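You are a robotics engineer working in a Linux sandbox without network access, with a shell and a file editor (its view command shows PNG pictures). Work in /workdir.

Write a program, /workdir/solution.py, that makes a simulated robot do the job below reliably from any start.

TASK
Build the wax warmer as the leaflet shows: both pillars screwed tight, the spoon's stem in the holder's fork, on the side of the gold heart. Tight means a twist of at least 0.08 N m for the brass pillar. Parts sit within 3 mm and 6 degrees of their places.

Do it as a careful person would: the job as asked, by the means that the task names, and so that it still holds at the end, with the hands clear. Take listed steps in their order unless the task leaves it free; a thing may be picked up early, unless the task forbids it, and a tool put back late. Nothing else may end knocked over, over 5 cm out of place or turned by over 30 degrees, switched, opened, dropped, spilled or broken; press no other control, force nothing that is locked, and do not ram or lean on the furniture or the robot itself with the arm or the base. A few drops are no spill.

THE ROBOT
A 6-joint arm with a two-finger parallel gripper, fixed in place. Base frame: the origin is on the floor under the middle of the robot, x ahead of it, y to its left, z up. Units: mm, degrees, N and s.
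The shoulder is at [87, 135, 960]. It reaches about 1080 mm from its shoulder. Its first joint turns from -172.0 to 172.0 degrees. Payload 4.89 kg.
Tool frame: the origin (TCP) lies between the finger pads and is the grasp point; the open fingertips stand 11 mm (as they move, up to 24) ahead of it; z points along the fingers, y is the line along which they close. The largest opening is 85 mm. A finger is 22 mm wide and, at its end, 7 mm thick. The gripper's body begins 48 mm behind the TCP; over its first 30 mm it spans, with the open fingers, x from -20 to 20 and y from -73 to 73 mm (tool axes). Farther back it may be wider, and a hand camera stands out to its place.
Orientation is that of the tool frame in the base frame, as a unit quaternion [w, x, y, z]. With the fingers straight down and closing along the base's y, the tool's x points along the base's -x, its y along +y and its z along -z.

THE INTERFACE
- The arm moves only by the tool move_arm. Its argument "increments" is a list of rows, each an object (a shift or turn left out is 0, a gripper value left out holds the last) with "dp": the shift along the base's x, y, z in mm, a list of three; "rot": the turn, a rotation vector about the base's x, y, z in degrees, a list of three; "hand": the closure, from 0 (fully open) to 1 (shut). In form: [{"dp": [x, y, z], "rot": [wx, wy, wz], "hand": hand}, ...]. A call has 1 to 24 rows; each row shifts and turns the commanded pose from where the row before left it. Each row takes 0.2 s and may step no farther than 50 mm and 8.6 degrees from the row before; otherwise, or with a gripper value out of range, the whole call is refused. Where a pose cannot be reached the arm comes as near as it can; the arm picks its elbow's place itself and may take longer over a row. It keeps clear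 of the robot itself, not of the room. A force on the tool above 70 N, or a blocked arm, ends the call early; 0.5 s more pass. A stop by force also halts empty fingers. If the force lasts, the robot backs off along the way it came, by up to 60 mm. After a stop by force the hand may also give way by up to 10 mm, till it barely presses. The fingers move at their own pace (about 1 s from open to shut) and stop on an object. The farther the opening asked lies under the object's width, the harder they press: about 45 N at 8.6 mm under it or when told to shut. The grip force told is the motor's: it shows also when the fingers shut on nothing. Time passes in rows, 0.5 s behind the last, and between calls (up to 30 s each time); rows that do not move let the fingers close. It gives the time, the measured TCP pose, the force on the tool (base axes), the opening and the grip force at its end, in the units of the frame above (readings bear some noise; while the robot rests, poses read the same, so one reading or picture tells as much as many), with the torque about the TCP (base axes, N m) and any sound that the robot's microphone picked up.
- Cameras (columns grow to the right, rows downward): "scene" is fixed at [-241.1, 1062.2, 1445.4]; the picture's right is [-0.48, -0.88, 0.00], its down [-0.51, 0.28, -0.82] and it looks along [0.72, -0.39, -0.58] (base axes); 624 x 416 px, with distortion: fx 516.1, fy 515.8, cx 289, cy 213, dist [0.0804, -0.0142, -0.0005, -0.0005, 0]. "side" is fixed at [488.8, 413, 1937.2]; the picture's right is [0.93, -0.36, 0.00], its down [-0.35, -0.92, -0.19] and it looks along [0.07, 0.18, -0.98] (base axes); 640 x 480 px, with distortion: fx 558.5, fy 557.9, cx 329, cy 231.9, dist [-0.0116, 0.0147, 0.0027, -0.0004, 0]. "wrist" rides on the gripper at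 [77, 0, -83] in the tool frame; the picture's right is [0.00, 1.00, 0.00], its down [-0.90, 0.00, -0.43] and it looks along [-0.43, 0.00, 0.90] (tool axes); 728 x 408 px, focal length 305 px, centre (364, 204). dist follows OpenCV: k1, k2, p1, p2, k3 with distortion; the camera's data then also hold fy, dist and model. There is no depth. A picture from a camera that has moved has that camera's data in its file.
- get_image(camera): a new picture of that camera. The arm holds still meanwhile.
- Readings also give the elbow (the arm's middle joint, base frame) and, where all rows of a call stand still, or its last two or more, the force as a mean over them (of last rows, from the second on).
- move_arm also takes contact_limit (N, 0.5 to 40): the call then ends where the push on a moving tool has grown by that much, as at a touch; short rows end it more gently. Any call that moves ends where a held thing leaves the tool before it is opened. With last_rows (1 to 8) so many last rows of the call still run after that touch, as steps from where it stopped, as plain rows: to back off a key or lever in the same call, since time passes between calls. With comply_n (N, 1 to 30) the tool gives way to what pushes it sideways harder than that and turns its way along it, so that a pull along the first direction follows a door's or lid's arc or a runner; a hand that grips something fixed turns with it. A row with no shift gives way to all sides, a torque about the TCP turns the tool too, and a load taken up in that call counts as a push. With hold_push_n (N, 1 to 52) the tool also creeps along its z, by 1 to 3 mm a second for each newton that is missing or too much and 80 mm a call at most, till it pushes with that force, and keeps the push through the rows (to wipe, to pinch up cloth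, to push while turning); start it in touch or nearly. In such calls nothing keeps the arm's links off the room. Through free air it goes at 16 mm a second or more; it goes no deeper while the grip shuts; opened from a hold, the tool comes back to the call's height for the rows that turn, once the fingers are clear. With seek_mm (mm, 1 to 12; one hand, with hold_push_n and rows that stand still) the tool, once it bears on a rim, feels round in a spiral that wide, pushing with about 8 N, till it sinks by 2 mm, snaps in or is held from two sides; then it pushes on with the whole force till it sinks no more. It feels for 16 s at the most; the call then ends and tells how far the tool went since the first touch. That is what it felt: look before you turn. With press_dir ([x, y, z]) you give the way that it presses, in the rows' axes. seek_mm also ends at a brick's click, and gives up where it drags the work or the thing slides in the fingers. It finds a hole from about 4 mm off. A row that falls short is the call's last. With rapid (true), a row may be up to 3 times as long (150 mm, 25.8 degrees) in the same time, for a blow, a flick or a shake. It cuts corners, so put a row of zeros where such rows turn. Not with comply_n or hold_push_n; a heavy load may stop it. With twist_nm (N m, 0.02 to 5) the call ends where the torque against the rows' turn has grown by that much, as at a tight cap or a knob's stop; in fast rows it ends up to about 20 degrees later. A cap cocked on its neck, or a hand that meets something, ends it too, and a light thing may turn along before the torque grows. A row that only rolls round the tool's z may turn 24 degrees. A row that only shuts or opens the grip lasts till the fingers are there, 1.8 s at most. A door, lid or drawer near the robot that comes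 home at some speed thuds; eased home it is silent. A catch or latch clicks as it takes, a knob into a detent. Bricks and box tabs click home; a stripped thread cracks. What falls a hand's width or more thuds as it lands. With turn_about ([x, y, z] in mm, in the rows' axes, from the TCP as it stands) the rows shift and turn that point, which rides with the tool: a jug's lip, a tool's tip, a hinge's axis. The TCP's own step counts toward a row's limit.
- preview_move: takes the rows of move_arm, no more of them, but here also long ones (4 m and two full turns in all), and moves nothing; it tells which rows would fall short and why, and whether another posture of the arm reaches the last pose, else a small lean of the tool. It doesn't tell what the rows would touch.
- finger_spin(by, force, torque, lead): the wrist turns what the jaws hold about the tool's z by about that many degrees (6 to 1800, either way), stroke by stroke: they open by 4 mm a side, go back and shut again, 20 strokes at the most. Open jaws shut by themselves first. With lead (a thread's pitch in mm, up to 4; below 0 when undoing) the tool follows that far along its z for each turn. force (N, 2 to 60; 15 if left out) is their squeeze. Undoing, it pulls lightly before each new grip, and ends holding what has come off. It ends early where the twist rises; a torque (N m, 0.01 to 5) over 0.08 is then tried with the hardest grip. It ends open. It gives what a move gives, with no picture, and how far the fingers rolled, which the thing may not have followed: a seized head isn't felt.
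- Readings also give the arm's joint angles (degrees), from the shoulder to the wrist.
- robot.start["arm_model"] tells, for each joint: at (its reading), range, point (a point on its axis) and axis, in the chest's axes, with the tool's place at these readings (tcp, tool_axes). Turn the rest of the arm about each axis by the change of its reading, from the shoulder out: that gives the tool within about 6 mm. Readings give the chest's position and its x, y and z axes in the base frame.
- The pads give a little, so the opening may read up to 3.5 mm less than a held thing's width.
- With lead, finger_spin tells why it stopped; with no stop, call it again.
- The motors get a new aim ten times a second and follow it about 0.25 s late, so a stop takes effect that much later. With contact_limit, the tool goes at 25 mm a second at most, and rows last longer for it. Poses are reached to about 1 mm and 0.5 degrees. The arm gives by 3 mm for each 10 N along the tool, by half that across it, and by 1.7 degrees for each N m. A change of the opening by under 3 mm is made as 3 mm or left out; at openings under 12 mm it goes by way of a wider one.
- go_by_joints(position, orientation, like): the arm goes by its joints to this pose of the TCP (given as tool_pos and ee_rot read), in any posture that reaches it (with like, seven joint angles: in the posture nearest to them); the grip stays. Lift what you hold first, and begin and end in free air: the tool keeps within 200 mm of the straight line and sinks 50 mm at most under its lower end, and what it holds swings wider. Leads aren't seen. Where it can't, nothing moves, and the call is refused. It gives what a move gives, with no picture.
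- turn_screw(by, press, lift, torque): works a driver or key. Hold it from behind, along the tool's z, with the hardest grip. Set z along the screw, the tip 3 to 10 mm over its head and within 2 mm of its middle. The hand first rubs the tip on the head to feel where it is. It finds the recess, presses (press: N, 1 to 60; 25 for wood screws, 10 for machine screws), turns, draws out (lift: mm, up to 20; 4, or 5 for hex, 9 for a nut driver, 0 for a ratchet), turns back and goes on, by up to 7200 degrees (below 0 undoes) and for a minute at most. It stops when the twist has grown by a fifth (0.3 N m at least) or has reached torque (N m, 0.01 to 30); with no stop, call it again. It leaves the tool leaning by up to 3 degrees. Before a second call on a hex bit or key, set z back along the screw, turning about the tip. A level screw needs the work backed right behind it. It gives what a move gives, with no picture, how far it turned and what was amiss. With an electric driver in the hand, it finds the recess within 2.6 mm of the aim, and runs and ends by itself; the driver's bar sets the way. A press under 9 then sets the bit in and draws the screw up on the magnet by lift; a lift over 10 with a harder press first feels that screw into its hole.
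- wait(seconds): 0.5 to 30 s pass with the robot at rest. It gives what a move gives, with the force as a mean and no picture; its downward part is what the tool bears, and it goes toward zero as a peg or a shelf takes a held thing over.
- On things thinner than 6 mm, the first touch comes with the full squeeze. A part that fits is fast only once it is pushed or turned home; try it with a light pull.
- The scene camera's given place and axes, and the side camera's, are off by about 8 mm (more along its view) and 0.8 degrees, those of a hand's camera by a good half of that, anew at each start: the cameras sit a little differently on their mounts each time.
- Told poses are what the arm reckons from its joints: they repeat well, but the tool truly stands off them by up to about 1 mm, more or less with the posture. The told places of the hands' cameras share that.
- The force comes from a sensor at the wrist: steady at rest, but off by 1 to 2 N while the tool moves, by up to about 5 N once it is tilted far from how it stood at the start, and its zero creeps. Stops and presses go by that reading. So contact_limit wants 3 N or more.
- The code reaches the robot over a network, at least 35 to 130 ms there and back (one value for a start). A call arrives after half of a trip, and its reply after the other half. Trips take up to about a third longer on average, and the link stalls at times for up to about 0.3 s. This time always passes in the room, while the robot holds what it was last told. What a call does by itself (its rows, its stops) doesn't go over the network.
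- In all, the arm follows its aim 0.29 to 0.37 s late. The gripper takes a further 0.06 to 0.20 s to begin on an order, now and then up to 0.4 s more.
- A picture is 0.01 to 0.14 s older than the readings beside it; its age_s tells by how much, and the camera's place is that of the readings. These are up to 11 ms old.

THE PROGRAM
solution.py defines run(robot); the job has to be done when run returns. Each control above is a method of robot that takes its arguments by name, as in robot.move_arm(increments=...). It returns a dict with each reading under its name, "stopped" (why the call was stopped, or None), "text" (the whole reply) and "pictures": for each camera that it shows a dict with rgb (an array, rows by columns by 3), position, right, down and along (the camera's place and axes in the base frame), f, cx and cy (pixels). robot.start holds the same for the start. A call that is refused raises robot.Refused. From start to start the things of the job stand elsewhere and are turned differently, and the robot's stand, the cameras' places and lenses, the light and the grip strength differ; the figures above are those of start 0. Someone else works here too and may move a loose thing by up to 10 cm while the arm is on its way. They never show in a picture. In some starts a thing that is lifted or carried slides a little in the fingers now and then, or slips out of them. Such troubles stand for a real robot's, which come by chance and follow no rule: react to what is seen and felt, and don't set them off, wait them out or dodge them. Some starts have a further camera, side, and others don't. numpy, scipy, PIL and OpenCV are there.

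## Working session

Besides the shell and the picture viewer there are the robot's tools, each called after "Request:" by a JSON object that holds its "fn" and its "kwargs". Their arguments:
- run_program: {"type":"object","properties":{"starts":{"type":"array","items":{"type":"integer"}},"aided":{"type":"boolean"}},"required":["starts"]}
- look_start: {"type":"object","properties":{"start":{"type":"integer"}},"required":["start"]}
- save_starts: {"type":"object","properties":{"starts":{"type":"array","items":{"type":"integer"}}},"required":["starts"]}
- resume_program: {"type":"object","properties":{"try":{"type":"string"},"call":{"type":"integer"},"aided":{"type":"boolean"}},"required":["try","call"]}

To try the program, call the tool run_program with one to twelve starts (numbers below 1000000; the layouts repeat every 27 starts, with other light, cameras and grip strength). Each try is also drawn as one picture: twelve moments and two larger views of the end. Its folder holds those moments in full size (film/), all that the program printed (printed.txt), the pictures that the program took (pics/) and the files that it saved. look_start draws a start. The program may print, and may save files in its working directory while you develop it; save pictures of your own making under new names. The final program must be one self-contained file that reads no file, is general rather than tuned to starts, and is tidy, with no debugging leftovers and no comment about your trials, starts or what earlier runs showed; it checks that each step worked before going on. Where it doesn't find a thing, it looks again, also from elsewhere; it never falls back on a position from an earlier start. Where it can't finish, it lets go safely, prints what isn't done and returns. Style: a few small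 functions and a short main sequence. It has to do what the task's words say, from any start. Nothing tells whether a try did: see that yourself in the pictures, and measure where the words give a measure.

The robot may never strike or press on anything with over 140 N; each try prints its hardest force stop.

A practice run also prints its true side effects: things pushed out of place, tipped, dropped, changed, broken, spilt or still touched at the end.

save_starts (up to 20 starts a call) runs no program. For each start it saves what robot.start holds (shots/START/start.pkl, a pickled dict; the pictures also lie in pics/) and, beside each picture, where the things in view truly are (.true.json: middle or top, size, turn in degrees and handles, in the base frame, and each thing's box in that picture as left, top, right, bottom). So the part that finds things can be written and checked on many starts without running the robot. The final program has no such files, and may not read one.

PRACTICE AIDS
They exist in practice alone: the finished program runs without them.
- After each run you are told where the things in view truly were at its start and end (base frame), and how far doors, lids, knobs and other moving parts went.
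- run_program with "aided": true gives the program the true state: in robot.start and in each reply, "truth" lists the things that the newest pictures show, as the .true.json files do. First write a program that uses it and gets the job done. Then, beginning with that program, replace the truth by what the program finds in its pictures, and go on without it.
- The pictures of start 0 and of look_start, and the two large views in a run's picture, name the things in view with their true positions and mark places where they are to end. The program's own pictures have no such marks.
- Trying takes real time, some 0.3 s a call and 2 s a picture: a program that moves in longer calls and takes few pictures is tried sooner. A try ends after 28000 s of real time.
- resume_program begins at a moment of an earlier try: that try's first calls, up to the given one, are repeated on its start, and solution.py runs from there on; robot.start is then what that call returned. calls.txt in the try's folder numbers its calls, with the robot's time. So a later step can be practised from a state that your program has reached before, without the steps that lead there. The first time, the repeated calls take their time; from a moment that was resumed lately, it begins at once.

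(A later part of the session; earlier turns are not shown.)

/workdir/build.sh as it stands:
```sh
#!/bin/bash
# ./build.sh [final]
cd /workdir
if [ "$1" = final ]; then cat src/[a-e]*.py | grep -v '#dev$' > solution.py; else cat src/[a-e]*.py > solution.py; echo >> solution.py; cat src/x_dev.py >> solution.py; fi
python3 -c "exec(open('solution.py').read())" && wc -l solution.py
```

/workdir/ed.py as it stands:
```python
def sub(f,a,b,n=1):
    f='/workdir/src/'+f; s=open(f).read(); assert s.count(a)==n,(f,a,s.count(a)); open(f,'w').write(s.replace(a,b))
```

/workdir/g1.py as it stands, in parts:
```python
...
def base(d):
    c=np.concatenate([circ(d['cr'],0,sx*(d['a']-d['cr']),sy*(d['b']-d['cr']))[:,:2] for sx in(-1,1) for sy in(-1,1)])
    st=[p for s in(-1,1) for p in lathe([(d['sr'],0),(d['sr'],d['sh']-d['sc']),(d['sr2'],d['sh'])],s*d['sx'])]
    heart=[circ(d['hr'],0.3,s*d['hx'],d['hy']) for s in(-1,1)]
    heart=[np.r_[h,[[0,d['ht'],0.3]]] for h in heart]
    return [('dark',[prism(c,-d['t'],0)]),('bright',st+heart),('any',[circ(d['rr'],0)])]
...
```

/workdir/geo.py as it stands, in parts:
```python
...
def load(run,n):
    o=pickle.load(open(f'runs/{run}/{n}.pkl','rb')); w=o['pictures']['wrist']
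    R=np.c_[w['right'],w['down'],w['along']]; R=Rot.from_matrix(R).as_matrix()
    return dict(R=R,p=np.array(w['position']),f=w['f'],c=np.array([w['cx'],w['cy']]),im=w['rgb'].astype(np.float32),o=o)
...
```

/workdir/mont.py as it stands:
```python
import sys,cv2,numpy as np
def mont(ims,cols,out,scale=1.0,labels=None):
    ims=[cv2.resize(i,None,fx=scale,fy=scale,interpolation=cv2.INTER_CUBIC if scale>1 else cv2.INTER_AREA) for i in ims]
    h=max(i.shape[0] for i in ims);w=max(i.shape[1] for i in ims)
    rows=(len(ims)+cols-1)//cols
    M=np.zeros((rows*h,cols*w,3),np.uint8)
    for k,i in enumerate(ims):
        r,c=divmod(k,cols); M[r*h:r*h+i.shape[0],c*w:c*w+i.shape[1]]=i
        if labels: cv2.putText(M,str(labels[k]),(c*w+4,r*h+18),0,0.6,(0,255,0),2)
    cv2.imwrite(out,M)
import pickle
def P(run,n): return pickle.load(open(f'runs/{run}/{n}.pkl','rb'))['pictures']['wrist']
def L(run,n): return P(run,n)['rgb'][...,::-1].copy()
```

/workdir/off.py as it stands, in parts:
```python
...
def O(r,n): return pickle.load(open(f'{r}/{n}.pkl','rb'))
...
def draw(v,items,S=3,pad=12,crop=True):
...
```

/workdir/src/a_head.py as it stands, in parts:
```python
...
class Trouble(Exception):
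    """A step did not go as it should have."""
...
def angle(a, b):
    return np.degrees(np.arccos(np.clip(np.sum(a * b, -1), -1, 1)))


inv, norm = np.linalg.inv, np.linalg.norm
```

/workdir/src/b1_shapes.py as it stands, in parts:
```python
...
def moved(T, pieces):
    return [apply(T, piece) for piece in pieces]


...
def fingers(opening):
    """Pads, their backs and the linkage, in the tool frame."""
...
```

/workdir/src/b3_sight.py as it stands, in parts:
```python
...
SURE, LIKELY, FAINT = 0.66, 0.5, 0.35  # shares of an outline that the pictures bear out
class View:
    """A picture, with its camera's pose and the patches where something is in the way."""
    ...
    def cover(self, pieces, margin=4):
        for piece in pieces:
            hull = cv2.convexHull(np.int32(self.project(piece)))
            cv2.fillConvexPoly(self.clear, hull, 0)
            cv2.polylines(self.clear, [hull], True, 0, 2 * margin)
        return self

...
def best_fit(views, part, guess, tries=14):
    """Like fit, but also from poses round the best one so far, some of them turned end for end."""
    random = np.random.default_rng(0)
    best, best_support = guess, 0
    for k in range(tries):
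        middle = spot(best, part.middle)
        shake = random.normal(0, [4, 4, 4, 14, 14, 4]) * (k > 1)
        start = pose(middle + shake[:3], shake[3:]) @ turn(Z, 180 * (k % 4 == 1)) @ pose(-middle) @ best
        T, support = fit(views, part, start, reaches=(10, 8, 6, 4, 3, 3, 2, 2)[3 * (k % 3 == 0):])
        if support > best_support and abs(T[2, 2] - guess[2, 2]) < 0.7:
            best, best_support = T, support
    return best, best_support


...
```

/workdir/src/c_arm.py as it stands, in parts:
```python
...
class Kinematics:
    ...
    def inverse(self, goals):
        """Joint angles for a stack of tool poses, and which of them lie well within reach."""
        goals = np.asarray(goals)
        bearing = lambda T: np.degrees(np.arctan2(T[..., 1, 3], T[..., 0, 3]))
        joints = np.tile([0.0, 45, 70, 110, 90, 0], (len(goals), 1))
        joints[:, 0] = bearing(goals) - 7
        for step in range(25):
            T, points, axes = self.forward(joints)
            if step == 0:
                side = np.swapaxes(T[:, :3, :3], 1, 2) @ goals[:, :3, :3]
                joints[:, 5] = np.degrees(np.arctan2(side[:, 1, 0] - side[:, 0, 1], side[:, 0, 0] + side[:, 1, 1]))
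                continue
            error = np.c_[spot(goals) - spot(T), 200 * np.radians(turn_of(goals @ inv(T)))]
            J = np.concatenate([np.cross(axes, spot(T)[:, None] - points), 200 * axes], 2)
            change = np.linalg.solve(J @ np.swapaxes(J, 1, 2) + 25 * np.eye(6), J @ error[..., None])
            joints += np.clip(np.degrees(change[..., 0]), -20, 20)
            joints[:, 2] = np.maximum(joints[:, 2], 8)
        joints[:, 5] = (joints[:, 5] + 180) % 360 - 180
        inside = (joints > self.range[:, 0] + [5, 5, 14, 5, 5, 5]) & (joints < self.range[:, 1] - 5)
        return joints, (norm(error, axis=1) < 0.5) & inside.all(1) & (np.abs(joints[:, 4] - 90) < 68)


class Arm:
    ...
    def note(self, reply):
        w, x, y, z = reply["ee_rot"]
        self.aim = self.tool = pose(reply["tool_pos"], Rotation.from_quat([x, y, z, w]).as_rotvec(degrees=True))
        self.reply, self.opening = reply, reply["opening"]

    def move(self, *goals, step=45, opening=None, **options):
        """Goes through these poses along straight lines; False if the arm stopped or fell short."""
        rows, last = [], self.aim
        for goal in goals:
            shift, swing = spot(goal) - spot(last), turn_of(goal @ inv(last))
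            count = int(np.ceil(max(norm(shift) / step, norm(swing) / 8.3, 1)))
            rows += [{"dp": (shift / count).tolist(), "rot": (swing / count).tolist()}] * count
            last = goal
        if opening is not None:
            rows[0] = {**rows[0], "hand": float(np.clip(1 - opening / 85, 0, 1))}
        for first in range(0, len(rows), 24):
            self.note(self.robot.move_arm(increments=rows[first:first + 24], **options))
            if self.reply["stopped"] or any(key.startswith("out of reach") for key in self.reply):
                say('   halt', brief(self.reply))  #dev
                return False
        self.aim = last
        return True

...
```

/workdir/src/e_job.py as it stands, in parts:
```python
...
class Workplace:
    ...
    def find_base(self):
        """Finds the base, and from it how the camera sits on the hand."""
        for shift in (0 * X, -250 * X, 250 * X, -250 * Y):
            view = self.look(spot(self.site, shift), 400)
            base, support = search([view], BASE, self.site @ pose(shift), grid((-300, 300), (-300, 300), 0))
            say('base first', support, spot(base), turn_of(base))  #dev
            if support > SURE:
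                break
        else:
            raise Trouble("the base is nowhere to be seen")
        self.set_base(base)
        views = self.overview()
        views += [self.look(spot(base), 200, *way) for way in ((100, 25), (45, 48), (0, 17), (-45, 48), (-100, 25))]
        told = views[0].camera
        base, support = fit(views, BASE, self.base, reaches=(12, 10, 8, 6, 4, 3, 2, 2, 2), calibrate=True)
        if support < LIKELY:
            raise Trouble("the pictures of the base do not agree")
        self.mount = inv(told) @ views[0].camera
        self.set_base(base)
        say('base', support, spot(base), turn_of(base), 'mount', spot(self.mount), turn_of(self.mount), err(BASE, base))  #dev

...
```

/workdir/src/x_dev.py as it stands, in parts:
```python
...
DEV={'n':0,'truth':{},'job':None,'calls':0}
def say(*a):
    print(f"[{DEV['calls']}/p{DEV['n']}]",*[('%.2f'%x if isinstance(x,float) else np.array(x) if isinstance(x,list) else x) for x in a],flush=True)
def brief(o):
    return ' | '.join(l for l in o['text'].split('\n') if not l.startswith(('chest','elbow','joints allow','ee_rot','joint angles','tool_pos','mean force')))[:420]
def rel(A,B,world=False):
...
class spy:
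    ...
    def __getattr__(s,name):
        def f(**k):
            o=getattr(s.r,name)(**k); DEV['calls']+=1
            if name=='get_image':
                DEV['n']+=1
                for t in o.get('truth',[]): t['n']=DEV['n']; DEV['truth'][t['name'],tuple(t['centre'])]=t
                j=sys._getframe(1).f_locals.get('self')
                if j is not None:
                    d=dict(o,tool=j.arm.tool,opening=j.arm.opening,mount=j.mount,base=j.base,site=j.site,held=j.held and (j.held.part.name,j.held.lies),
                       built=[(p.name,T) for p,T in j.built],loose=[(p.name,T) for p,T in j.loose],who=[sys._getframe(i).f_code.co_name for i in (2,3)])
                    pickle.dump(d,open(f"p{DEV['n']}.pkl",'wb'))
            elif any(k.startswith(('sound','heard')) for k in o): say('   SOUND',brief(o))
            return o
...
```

Request:
{"fn": "run_program", "kwargs": {"starts": [2], "aided": true}}

```text
start 2: the program ran to its end; ended at 265 s after 359 calls; force stops 0; side effects: none; picture: runs/016_start2/film.png
truly, at the start (base frame, mm): tea light middle [554.0, 757.0, 767.0], turned 128.0 degrees; brass spoon holder middle [691.0, 514.0, 773.0], turned -45.0 degrees; copper melting spoon middle [759.0, 436.0, 773.0], turned -45.0 degrees; brass pillar middle [356.0, 725.0, 769.0], turned 157.0 degrees; brass pillar middle [474.0, 690.0, 769.0], turned -147.0 degrees; iron warmer base middle [562.0, 619.0, 772.0], turned -45.0 degrees
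truly, at the end (base frame, mm): tea light middle [554.0, 757.0, 767.0], turned 128.0 degrees; brass spoon holder middle [691.0, 514.0, 773.0], turned -45.0 degrees; copper melting spoon middle [759.0, 436.0, 773.0], turned -45.0 degrees; brass pillar middle [356.0, 725.0, 769.0], turned 157.0 degrees; brass pillar middle [474.0, 690.0, 769.0], turned -147.0 degrees
, 13.0] degrees about the base axes)", 'truth': [{'name': 'tea light', 'centre': [554.0, 757.0, 767.0], 'size': [38.0, 38.0, 16.0], 'yaw': 128.0, 'tilt': 0, 'foot_top_z': [759.0, 775.0]}, {'name': 'brass spoon holder', 'centre': [691.0, 514.0, 773.0], 'size': [123.0, 89.0, 12.0], 'yaw': -45.0, 'tilt': 0, 'foot_top_z': [767.0, 779.0]}, {'name': 'copper melting spoon', 'centre': [759.0, 436.0, 773.0], 'size': [42.0, 130.0, 20.0], 'yaw': -45.0, 'tilt': 0, 'foot_top_z': [763.0, 783.0]}, {'name': 'brass pillar', 'centre': [356.0, 725.0, 769.0], 'size': [23.0, 23.0, 65.0], 'yaw': 157.0, 'tilt': 87, 'foot_top_z': [756.0, 783.0]}, {'name': 'brass pillar', 'centre': [474.0, 690.0, 769.0], 'size': [23.0, 23.0, 65.0], 'yaw': -147.0, 'tilt': 87, 'foot_top_z': [756.0, 783.0]}], 'pictures': {}}
100 [(-160, 0, 0), (-140, 148, 0), (-120, 148, 0), (-100, 151, 0), (-80, 160, 0), (-60, 169, 0), (-40, 0, 0), (-20, 0, 0), (0, 0, 0), (20, 0, 0), (40, 148, 0), (60, 148, 0), (80, 151, 0), (100, 160, 0), (120, 169, 0), (140, 0, 0), (160, 0, 0)]
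130 [(-160, 0, 0), (-140, 148, 0), (-120, 148, 0), (-100, 151, 0), (-80, 157, 0), (-60, 166, 0), (-40, 0, 0), (-20, 0, 0), (0, 0, 0), (20, 0, 0), (40, 148, 0), (60, 148, 0), (80, 151, 0), (100, 157, 0), (120, 166, 0), (140, 0, 0), (160, 0, 0)]
160 [(-160, 0, 0), (-140, 148, 0), (-120, 148, 0), (-100, 151, 0), (-80, 157, 0), (-60, 166, 0), (-40, 0, 0), (-20, 0, 0), (0, 0, 0), (20, 0, 0), (40, 148, 0), (60, 148, 0), (80, 151, 0), (100, 157, 0), (120, 166, 0), (140, 0, 0), (160, 0, 0)]
190 [(-160, 0, 0), (-140, 154, 0), (-120, 151, 0), (-100, 151, 0), (-80, 160, 0), (-60, 169, 0), (-40, 0, 0), (-20, 0, 0), (0, 0, 0), (20, 0, 0), (40, 154, 0), (60, 151, 0), (80, 151, 0), (100, 160, 0), (120, 169, 0), (140, 0, 0), (160, 0, 0)]
220 [(-160, 157, 0), (-140, 154, 0), (-120, 154, 0), (-100, 154, 0), (-80, 163, 0), (-60, 0, 0), (-40, 0, 0), (-20, 0, 0), (0, 163, 0), (20, 157, 0), (40, 154, 0), (60, 154, 0), (80, 154, 0), (100, 163, 0), (120, 0, 0), (140, 0, 0), (160, 0, 0)]
70 [(-160, 0, 0), (-140, 151, 0), (-120, 151, 0), (-100, 154, 0), (-80, 160, 0), (-60, 169, 0), (-40, 0, 0), (-20, 0, 0), (0, 0, 0), (20, 0, 0), (40, 151, 0), (60, 151, 0), (80, 154, 0), (100, 160, 0), (120, 169, 0), (140, 0, 0), (160, 0, 0)]
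40 [(-160, 0, 0), (-140, 154, 0), (-120, 154, 0), (-100, 154, 0), (-80, 160, 0), (-60, 169, 0), (-40, 0, 0), (-20, 0, 0), (0, 0, 0), (20, 0, 0), (40, 154, 0), (60, 154, 0), (80, 154, 0), (100, 160, 0), (120, 169, 0), (140, 0, 0), (160, 0, 0)]
```

```bash
cd /workdir; head -2 runs/016_start2/printed.txt | sed "s/'truth'.*//" | cut -c1-1500; python3 - <<'E'
import pickle,collections,re
o=pickle.load(open('/workdir/runs/016_start2/probe.pkl','rb'))
c=collections.Counter(re.sub(r'[-\d.]+','#',v)[:260] for v in o.values() if isinstance(v,str))
for k,v in c.most_common(6): print(v,repr(k))
E
```

```text
{'stopped': None, 'text': 'every row is in reach', 'every row is in reach': '', 
{'stopped': None, 'text': "would fall short: row 17, 18, 19, 20, 21, 22, 23, 24 (row 17: the arm would meet the robot's body; short by 6.0 mm and 1.0 degrees; no clear posture reaches the last pose from here; it does with the tool turned by [8.0, 0.0, 13.0] degrees about the base axes)", 'would fall short': "row 17, 18, 19, 20, 21, 22, 23, 24 (row 17: the arm would meet the robot's body; short by 6.0 mm and 1.0 degrees; no clear posture reaches the last pose from here; it does with the tool turned by [8.0, 0.0, 13.0] degrees about the base axes)", 
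167 'every row is in reach'
13 "would fall short: row #, #, #, #, #, # (row #: the arm would meet the robot's body; short by # mm and # degrees; no clear posture reaches the last pose from here; it does with the tool turned by [#, #, #] degrees about the base axes)"
12 "would fall short: row #, #, #, #, #, #, # (row #: the arm would meet the robot's body; short by # mm and # degrees; no clear posture reaches the last pose from here; it does with the tool turned by [#, #, #] degrees about the base axes)"
11 "would fall short: row #, #, #, #, #, #, #, # (row #: the arm would meet the robot's body; short by # mm and # degrees; no clear posture reaches the last pose from here; it does with the tool turned by [#, #, #] degrees about the base axes)"
8 "would fall short: row #, #, #, # (row #: the arm would meet the robot's body; short by # mm and # degrees; no clear posture reaches the last pose from here; it does with the tool turned by [#, #, #] degrees about the base axes)"
8 "would fall short: row # (row #: the arm would meet the robot's body; short by # mm and # degrees; no clear posture reaches the last pose from here; it does with the tool turned by [#, #, #] degrees about the base axes)"
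```

```bash
cd /workdir; cat >> off.py <<'E'

PART={p.name:p for p in(SPOON,HOLDER,LIGHT,PILLAR,BASE)}
def R(n): return sorted(glob.glob(f'/workdir/runs/{n}*'))[0]
def PV(r,n,cover=True):
    o=O(R(r),f'p{n}'); v=View(o['pictures']['wrist'],o['mount']); v.rgb=o['pictures']['wrist']['rgb']; v.o=o
    if cover: v.cover(moved(o['tool'],fingers(o['opening'])),4)
    return v
def show(r,n,S=1,crop=False,base=True,extra=()):
    v=PV(r,n); o=v.o; it=[(BASE,o['base'])]*base+[(PART[a],T) for a,T in o['built']+o['loose']]+list(extra)
    if o['held']: it.append((PART[o['held'][0]],o['tool']@o['held'][1]))
    return draw(v,it,S,crop=crop)
E
python3 - <<'E'
from off import *
mont([show('015',n) for n in (15,16,24,25)],2,'v/a.png')
E
```

```text
(no output)
```

View /workdir/v/a.png

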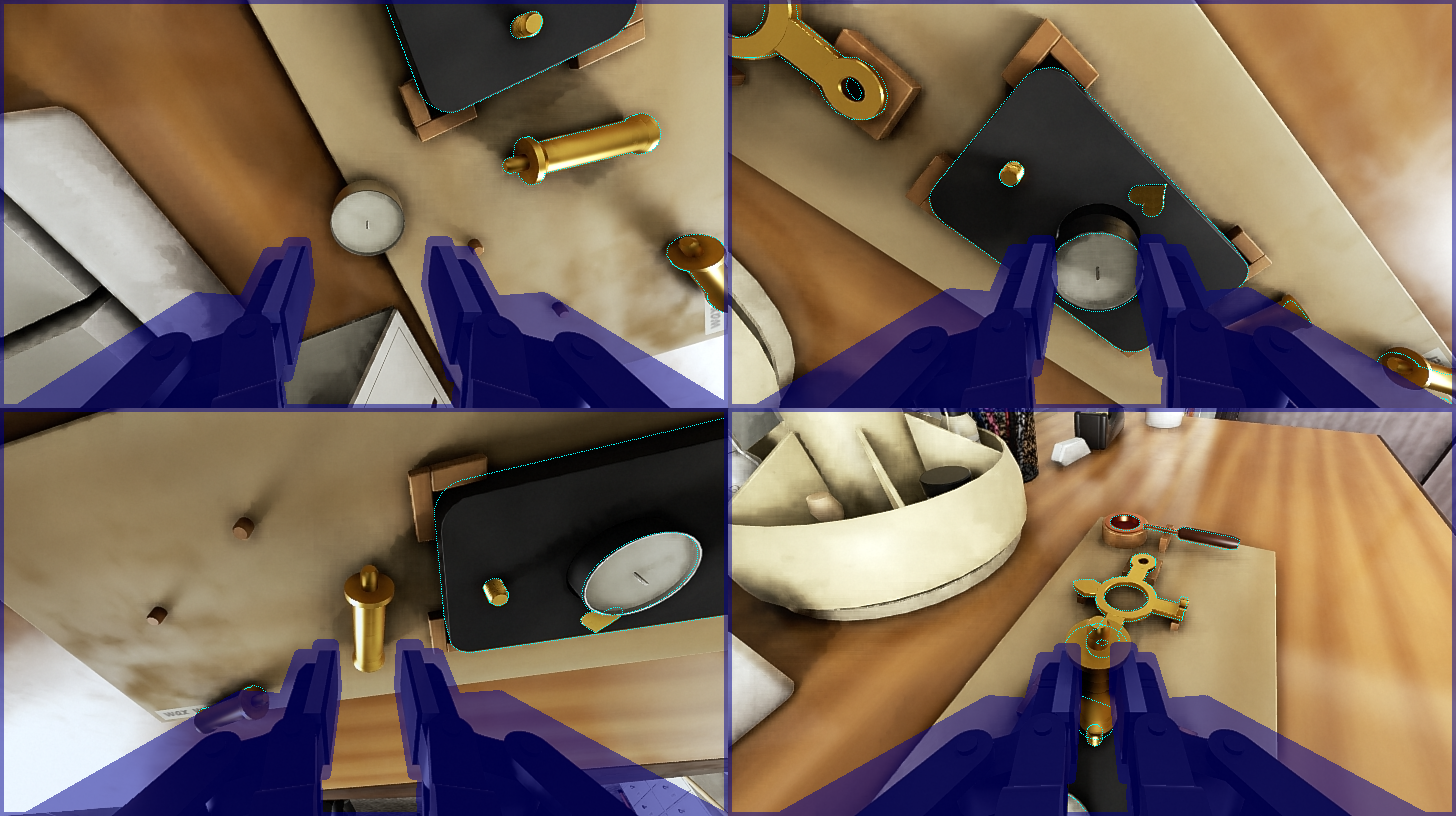

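```bash
cd /workdir
python3 - <<'E'
from ed import sub
sub('c_arm.py','''        inside = (joints > self.range[:, 0] + [5, 5, 14, 5, 5, 5]) & (joints < self.range[:, 1] - 5)
        return joints, (norm(error, axis=1) < 0.5) & inside.all(1) & (np.abs(joints[:, 4] - 90) < 68)
''','''        low, high = self.range[:, 0] + [5, 5, 14, 5, 0, 5], self.range[:, 1] - 5
        low[4], high[4] = 28, 140  # beyond these the wrist lines up, or the hand meets the forearm
        return joints, (norm(error, axis=1) < 0.5) & np.all((low < joints) & (joints < high), 1)
''')
sub('c_arm.py','''        for first in range(0, len(rows), 24):
            self.note(self.robot.move_arm(increments=rows[first:first + 24], **options))
''','''        for first in range(0, len(rows), 24):
            batch = rows[first:first + 24]
            if any(goal is not self.aim for goal in goals):
                if "would fall short" in (preview := self.robot.preview_move(increments=batch)):
                    raise Trouble(preview["text"])
            self.note(self.robot.move_arm(increments=batch, **options))
''')
sub('x_dev.py',"o=getattr(s.r,name)(**k); DEV['calls']+=1","o=getattr(s.r,name)(**k); DEV['calls']+=1")
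sub('x_dev.py',"'mean force')))[:420]","'mean force','wrist_torque','time')))[:330].replace('the force on the tool changed by as much as was asked; the commanded pose now lies on the row\\'s line, as far along as the tool got','CONTACT')")
sub('c_arm.py',"say('   halt', brief(self.reply))  #dev","'contact_limit' in options or 'seek_mm' in options or say('   halt', brief(self.reply))  #dev")
E
./build.sh
```

```text
839 solution.py
```

Request:
{"fn": "run_program", "kwargs": {"starts": [2], "aided": true}}

```text
start 2: the program ran to its end; ended at 23 s after 20 calls; force stops 0; side effects: none; picture: runs/017_start2/film.png
truly, at the start (base frame, mm): tea light middle [554.0, 757.0, 767.0], turned 128.0 degrees; brass spoon holder middle [691.0, 514.0, 773.0], turned -45.0 degrees; copper melting spoon middle [759.0, 436.0, 773.0], turned -45.0 degrees; brass pillar middle [356.0, 725.0, 769.0], turned 157.0 degrees; brass pillar middle [474.0, 690.0, 769.0], turned -147.0 degrees; iron warmer base middle [562.0, 619.0, 772.0], turned -45.0 degrees
truly, at the end (base frame, mm): tea light middle [554.0, 757.0, 767.0], turned 128.0 degrees; brass spoon holder middle [691.0, 514.0, 773.0], turned -45.0 degrees; copper melting spoon middle [759.0, 436.0, 773.0], turned -45.0 degrees; brass pillar middle [356.0, 725.0, 769.0], turned 157.0 degrees; brass pillar middle [474.0, 690.0, 769.0], turned -147.0 degrees; iron warmer base middle [562.0, 619.0, 772.0], turned -45.0 degrees; memo block middle [735.0, 835.0, 780.0], turned -45.0 degrees; memo block middle [680.0, 890.0, 785.0], turned -45.0 degrees; ink dauber middle [806.0, 709.0, 809.0], turned -45.0 degrees; wax warmer board middle [562.0, 619.0, 762.0], turned -45.0 degrees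; note tray middle [707.0, 863.0, 777.0], turned -45.0 degrees; paint bottle middle [868.0, 771.0, 828.0], turned -45.0 degrees; glitter jar middle [829.0, 624.0, 806.0], turned -45.0 degrees; tool carousel turntable middle [891.0, 686.0, 800.0], turned to -0.0 degrees (shut 0.0, open 360.0); tool carousel middle [891.0, 686.0, 757.0], turned -45.0 degrees; paint bottle middle [914.0, 601.0, 828.0], turned -45.0 degrees
truly, parts that move: tool carousel turntable turns from 0 (shut) to 360 (open) degrees: -0 at the start, -0 to -0 on the way, -0 at the end
[4/p1] base first 0.64 [560.14 619.33 778.59] [  1.14  -3.29 -44.57]
[8/p2] base first 0.77 [ 574.55 1016.45  663.35] [  5.47  -4.24 -46.06]
Not done: tea light, pillar, pillar, holder, spoon (there is no room to look from).
```

```bash
cd /workdir; python3 - <<'E'
from off import *
B=O(R('015'),'p10')['base']
v=PV('017',1); v.cover(moved(v.o['tool'],fingers(85)),22)
T,q=best_fit([v],BASE,B); print(q)
ims=[draw(v,[(BASE,T)],1,crop=False),draw(v,[(BASE,T)],4)]
for n in (5,6,7,8):
    v=PV('015',n); T,q=fit([v],BASE,B); print(q); ims.append(draw(v,[(BASE,T)],2))
mont(ims,2,'v/a.png')
E
```

```text
0.6397542873036273
0.6492103498108339
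0.813758255005974
0.6582514793012615
0.8331789718117825
```

View /workdir/v/a.png

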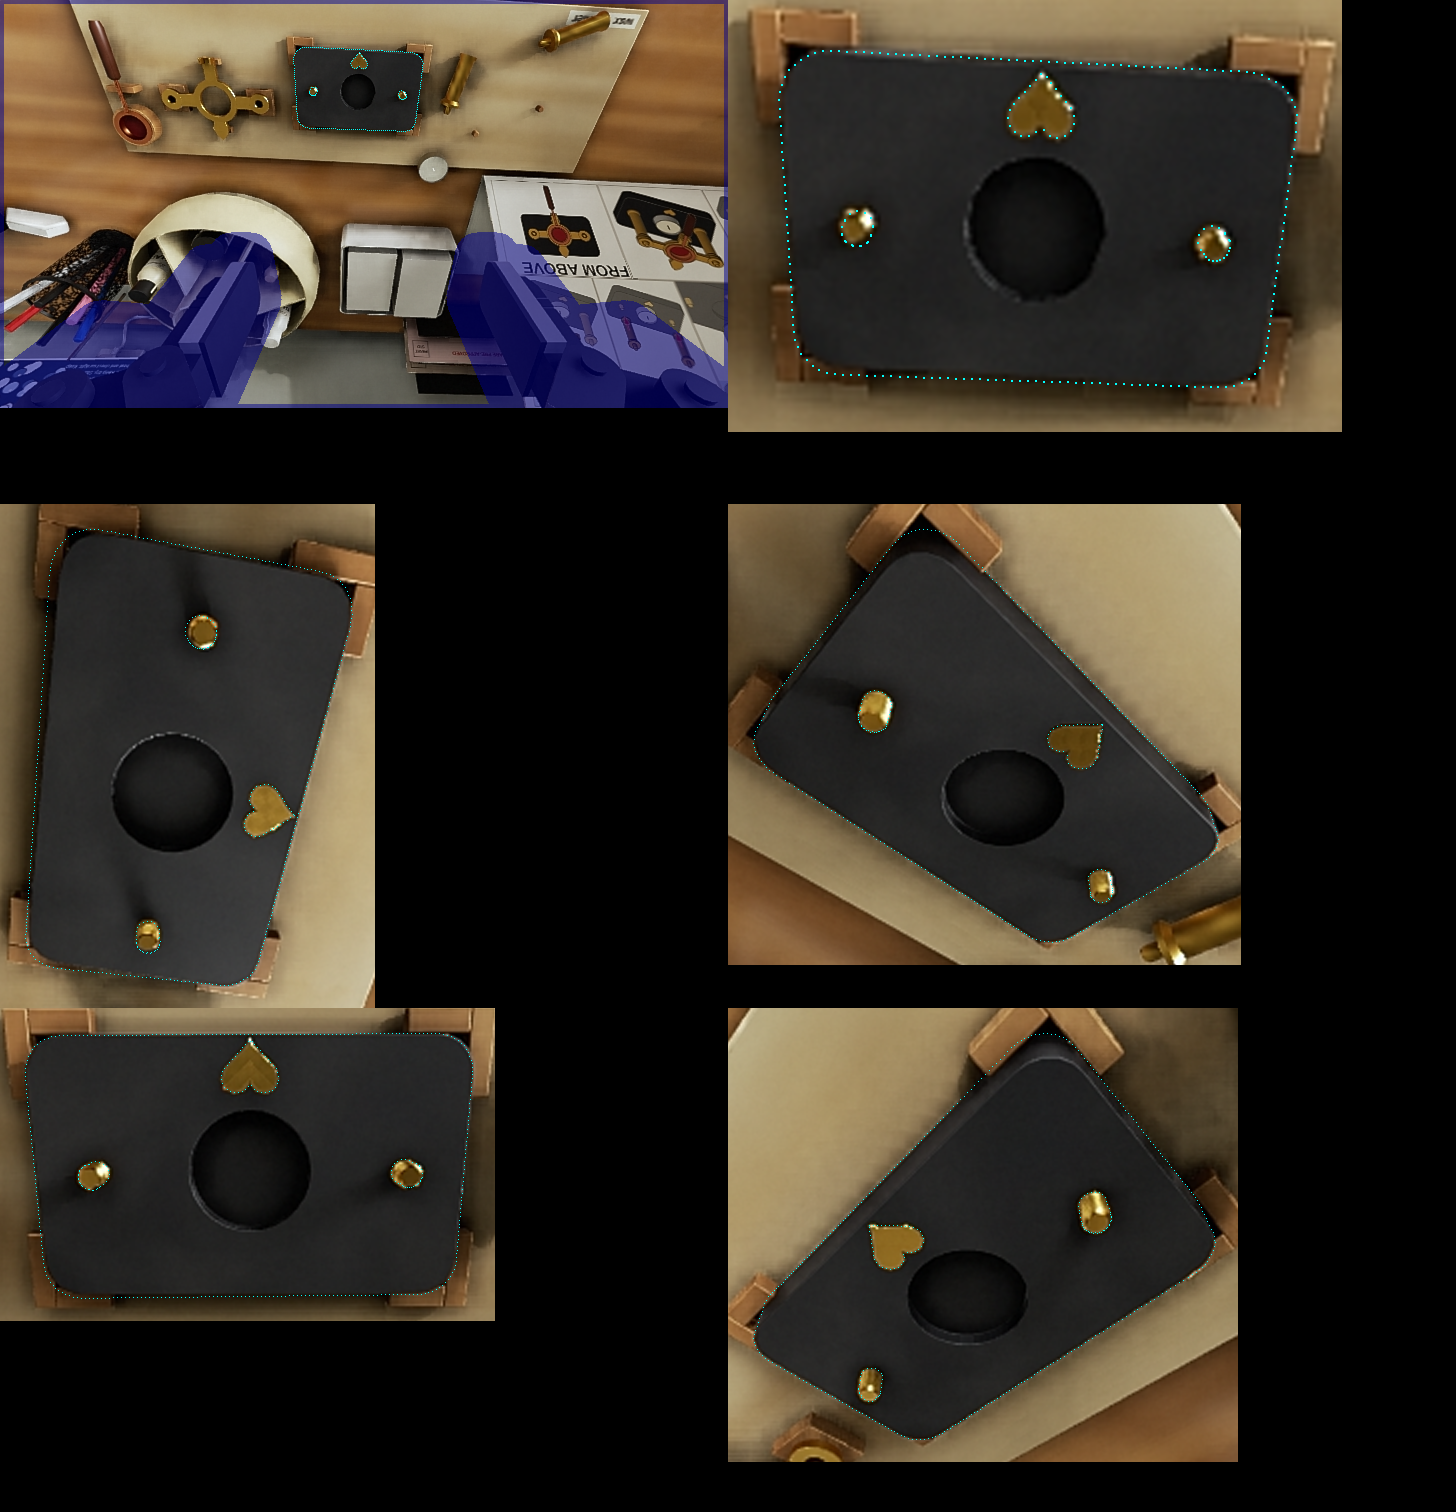

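```bash
cd /workdir; python3 - <<'E'
from ed import sub
sub('b3_sight.py','if support > best_support and abs(T[2, 2] - guess[2, 2]) < 0.7:','if support > best_support and abs(T[2, 2] - guess[2, 2]) < 0.7 and abs(T[2, 3] - guess[2, 3]) < 30:')
sub('e_job.py','''            if support > SURE:
                break
        else:
            raise Trouble("the base is nowhere''','''            if support > LIKELY and angle(base[:3, 2], Z) < 12:
                break
        else:
            raise Trouble("the base is nowhere''')
E
./build.sh
```

```text
839 solution.py
```

Request:
{"fn": "run_program", "kwargs": {"starts": [2], "aided": true}}

```text
start 2: the program ran to its end; ended at 616 s after 316 calls; force stops 0; side effects: none; picture: runs/018_start2/film.png
truly, at the start (base frame, mm): tea light middle [554.0, 757.0, 767.0], turned 128.0 degrees; brass spoon holder middle [691.0, 514.0, 773.0], turned -45.0 degrees; copper melting spoon middle [759.0, 436.0, 773.0], turned -45.0 degrees; brass pillar middle [356.0, 725.0, 769.0], turned 157.0 degrees; brass pillar middle [474.0, 690.0, 769.0], turned -147.0 degrees; iron warmer base middle [562.0, 619.0, 772.0], turned -45.0 degrees
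truly, at the end (base frame, mm): tea light middle [561.0, 618.0, 778.0], turned 102.0 degrees; brass spoon holder middle [560.0, 616.0, 836.0], turned -45.0 degrees; copper melting spoon middle [530.0, 587.0, 833.0], turned -45.0 degrees; brass pillar middle [526.0, 653.0, 808.0], turned -138.0 degrees; brass pillar middle [597.0, 583.0, 808.0], turned -51.0 degrees; iron warmer base middle [562.0, 618.0, 772.0], turned -45.0 degrees; wax warmer board middle [562.0, 618.0, 762.0], turned -45.0 degrees; ink dauber middle [806.0, 709.0, 809.0], turned -45.0 degrees; glitter jar middle [829.0, 624.0, 806.0], turned -45.0 degrees; memo block middle [735.0, 835.0, 780.0], turned -45.0 degrees; memo block middle [680.0, 890.0, 785.0], turned -45.0 degrees; note tray middle [707.0, 863.0, 777.0], turned -45.0 degrees; paint bottle middle [868.0, 771.0, 828.0], turned -45.0 degrees; tool carousel turntable middle [891.0, 686.0, 800.0], turned to -0.0 degrees (shut 0.0, open 360.0); paint bottle middle [914.0, 601.0, 828.0], turned -45.0 degrees; tool carousel middle [891.0, 686.0, 757.0], turned -45.0 degrees
truly, parts that move: tool carousel turntable turns from 0 (shut) to 360 (open) degrees: -0 at the start, -0 to -0 on the way, -0 at the end
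   base now 0.67 d[ 0.1 -0.9  0. ] r[-0. -0. -0.]
[190/p36]   lowered d[ 0.   0.2 -0.9] r[ 0.  -0.1  0. ] force: [-2.1, -1.4, -1.0] | opening: 15.9 | finger_force: 37.6 | stopped in row 12: CONTACT
[203/p38]   inspect pillar 0.82 e[-0.1  0.1  0.6] tilt 2/0 d[-51.   -0.4   5.3] r[  -1.4    2.1 -116.6]
[209/p38]   spun d[-0.4 -0.1 -2.1] r[   0.5   -1.1 -149.8] force: [-0.1, -1.0, -0.5] | opening: 34.3 | finger_force: 0.1 | fingers rolled: 1050.0 | strokes: 7
[210/p38]   spun d[-0.7 -0.1 -3.8] r[-1.3 -1.1 -2.9] force: [-0.1, -1.0, -0.6] | opening: 33.5 | finger_force: 0.1 | fingers rolled: 381.0 | strokes: 6 | stopped: the twist at the wrist rose to the torque asked for
[220/p40]   inspect pillar 0.80 e[ 0.  -0.5  1.2] tilt 0/0 d[-49.5  -1.3   0.9] r[ 0.   0.1 -2.3]
[220/p40] holder
[232/p43]   survey spoon 0.95 e[ 0.  -0.3  0.4] tilt 0/0
[232/p43]   survey holder 0.75 e[2.3 1.3 1. ] tilt 1/0
[240/p45]   inspect holder 0.76 e[1.3 1.5 2.8] tilt 2/0 d[165.2  19.8  -6. ] r[ 2.  -1.1  0.3]
[240/p45]   plan [27.34]  tilt 8.92 8.00 open 59 grasp [ 1.49 -1.49 17.53] tool x [-0.7   0.7   0.14]
[244/p46]   last look 0.70 d[-0.1 -0.  -0. ] r[ 0.   0.  -0.3]
[247/p46]   gripped force: [0.5, -0.8, -0.2] | opening: 47.2 | finger_force: 37.1
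[253/p47]   in hand 0.74 d[-0.2 -0.2 -1.2] r[-1.5  0.5  0.3] prior e[1.8 1.5 2.5] tilt 0/2 fit e[1.7 1.6 1.3] tilt 2/2
[253/p47]   base now 0.45 d[ 0.3 -0.   0.1] r[-0. -0. -0.]
[257/p47]   lowered d[-0.2  0.1  1. ] r[-0.2 -0.3  0.3] force: [-0.2, -0.7, 0.1] | opening: 47.2 | finger_force: 37.1 | stopped in row 17: CONTACT
[268/p49]   inspect holder 0.73 e[1.9 1.6 2.8] tilt 2/0 d[ 0.8 -0.5 57. ] r[ 0.9 -1.7  0.3]
[268/p49] spoon
[280/p52]   survey spoon 0.94 e[-0.8 -0.3  0.5] tilt 0/0
[288/p54]   inspect spoon 0.90 e[-1.1 -0.5  0.9] tilt 0/0 d[268.1  54.5   1.8] r[-0.4 -0.2 -0.2]
[288/p54]   plan [29.46]  tilt 0.46 0.00 open 23 grasp [ -0.   -80.    17.25] tool x [ 0. -1. -0.]
[292/p55]   last look 0.91 d[ 0.1  0.1 -0. ] r[ 0.  -0.   0.1]
[295/p55]   gripped force: [0.1, -0.5, 0.3] | opening: 12.4 | finger_force: 37.8
[301/p56]   in hand 0.73 d[ 0.1 -0.1  0. ] r[ 0.1 -0.1 -0.1] prior e[-0.1 -0.1  0. ] tilt 0/1 fit e[-0.1 -0.3  0. ] tilt 0/1
[301/p56]   base now 0.61 d[ 0.4 -0.3 -0.3] r[ 0. -0.  0.]
[305/p56]   lowered d[-0.4 -0.2 -1.2] r[ 0.1 -0.4  0.1] force: [0.0, -1.1, -0.4] | opening: 12.4 | finger_force: 38.1 | stopped in row 21: CONTACT
[316/p58]   inspect spoon 0.83 e[-0.4 -0.7  0.8] tilt 1/0 d[-0.  -0.5 61.6] r[-0.5 -0.5 -0. ]
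```

```bash
cd /workdir; cut -c1-330 runs/018_start2/printed.txt | head -42
```

```text
[4/p1] base first 0.67 [559.78 619.13 779.16] [  0.96  -4.27 -44.81]
[36/p9] base 0.69 [561.86 618.46 775.82] [ -0.2   -0.02 -45.04] mount [-1.88  0.3   2.43] [ 0.13 -0.04  0.14] e[-0.1 -0.6  0.8] tilt 0/0
[36/p9] tea light
[48/p12]   survey spoon 0.96 e[-0.7 -0.1  0.3] tilt 0/0
[48/p12]   survey holder 0.76 e[2.4 1.4 1.4] tilt 0/0
[48/p12]   survey tea light 0.98 e[ 0.6 -1.4  0.5] tilt 3/0
[48/p12]   survey pillar 0.97 e[ 0.4 -1.1  1.1] tilt 87/87
[48/p12]   survey pillar 0.90 e[ 0.2 -1.1  2.1] tilt 87/87
[56/p14]   inspect tea light 0.94 e[ 0.1 -0.8  1.6] tilt 2/0 d[-103.    91.6  -14.9] r[-1.1  1.4 76.2]
[56/p14]   plan [29.42]  tilt 1.59 0.00 open 49 grasp [ 0.   -0.   29.63] tool x [ 0.26 -0.97 -0.  ]
[60/p15]   last look 0.88 d[-0.1  0.   0. ] r[-0. -0. -0.]
[63/p15]   gripped force: [0.1, -0.3, 0.3] | opening: 37.5 | finger_force: 10.9
[69/p16]   in hand 0.95 d[ 0.1 -0.3 -0.3] r[ 0.1 -0.4 -0. ] prior e[-0.8 -0.7  1.8] tilt 0/2 fit e[-0.8 -1.   1.5] tilt 0/2
[69/p16]   base now 0.65 d[-0.  -0.1 -0.2] r[-0. -0.  0.]
[73/p16]   lowered d[0.4 0.3 4.2] r[-0.1 -0.3 -0.1] force: [-0.1, -0.1, -0.5] | opening: 37.5 | finger_force: 10.5 | stopped in row 9: CONTACT
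[74/p16]   sought d[ 0.3 -3.  -2.2] r[ 0.6 -0.   0.8] force: [0.2, 0.1, 0.2] | opening: 36.7 | finger_force: 11.2 | the tool went since the first touch: [0.1, -2.9, -5.5] | stopped in row 3: it sank and bears again, or is held from two sides; the commanded pose is now the measured one
[85/p18]   inspect tea light 1.00 e[-0.7 -0.3  1.6] tilt 0/0 d[ 0.2 -0.9 -4. ] r[ 0.  -0.2 30.8]
[85/p18] pillar
[97/p21]   survey spoon 0.94 e[-0.9 -0.1  1.2] tilt 0/0
[97/p21]   survey holder 0.73 e[2.4 1.8 1.3] tilt 1/0
[97/p21]   survey pillar 0.88 e[-0.2 -0.9  1.7] tilt 86/86
[97/p21]   survey pillar 0.97 e[-0.4 -0.9  0.9] tilt 86/86
[105/p23]   inspect pillar 0.94 e[-0.5 -0.3  1.1] tilt 86/86 d[-122.5  -43.3   -7.8] r[-74.8  46.2  33.3]
[105/p23]   plan [22.31]  tilt 16.30 70.00 open 26 grasp [-16.99  -2.09  33.23] tool x [0.34 0.04 0.94]
[109/p24]   last look 0.59 d[-0.  -0.  -0.1] r[-0. -0.  0.]
[112/p24]   gripped force: [0.3, 0.4, 0.3] | opening: 15.7 | finger_force: 37.8
[120/p25]   in hand 0.73 d[0.2 0.4 0.6] r[-0.6  0.8  0. ] prior e[ 2.2 -1.5  1.5] tilt 0/1 fit e[ 1.2 -1.6  2.2] tilt 1/1
[120/p25]   base now 0.73 d[-0.   0.1 -0. ] r[ 0. -0. -0.]
[124/p25]   lowered d[ 0.5 -0.4  5. ] r[-0.3  0.  -0.1] force: [1.6, 0.1, -0.8] | opening: 15.7 | finger_force: 38.1 | stopped in row 7: CONTACT
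[125/p25]   sought d[ 0.6 -2.6  0.3] r[ 0.9  0.5 -2.6] force: [-9.5, -3.5, 7.4] | opening: 15.7 | finger_force: 37.8 | the tool went since the first touch: [-0.2, -1.8, -0.7]
[136/p27]   inspect pillar 0.93 e[-0.2  0.4 -0.1] tilt 0/0 d[50.1 -0.9  4.5] r[-0.3  0.1 -5.1]
[142/p27]   spun d[-0.1 -0.5 -3.9] r[   0.    -0.9 -160.5] force: [-0.2, -0.1, -0.1] | opening: 34.0 | finger_force: 0.1 | fingers rolled: 1060.0 | strokes: 7
[143/p27]   spun d[-0.1 -0.2 -5.4] r[-0.6 -0.3 -1.9] force: [-0.3, -0.6, -0.2] | opening: 33.5 | finger_force: 0.1 | fingers rolled: 361.0 | strokes: 6 | stopped: the twist at the wrist rose to the torque asked for
[153/p29]   inspect pillar 0.83 e[-0.4 -1.   1.9] tilt 1/0 d[50.1 -1.4  1.5] r[-0.4  0.5  3.4]
[153/p29] pillar
[165/p32]   survey spoon 0.93 e[-0.7 -0.3  0.5] tilt 0/0
[165/p32]   survey holder 0.74 e[2.4 1.4 1.3] tilt 1/0
[165/p32]   survey pillar 0.96 e[-0.5 -0.7  0.9] tilt 87/86
[173/p34]   inspect pillar 0.93 e[-0.7 -0.8  1. ] tilt 87/86 d[-249.   -86.7   -7.8] r[-13.1  86.2  20. ]
[173/p34]   plan [22.53]  tilt 26.67 60.00 open 26 grasp [-16.95   2.08  36.86] tool x [ 0.5  -0.06  0.87]
[177/p35]   last look 0.89 d[ 0.   0.2 -0.1] r[ 0.  -0.1 -0. ]
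[180/p35]   gripped force: [1.1, -0.2, 0.0] | opening: 15.9 | finger_force: 37.9
```

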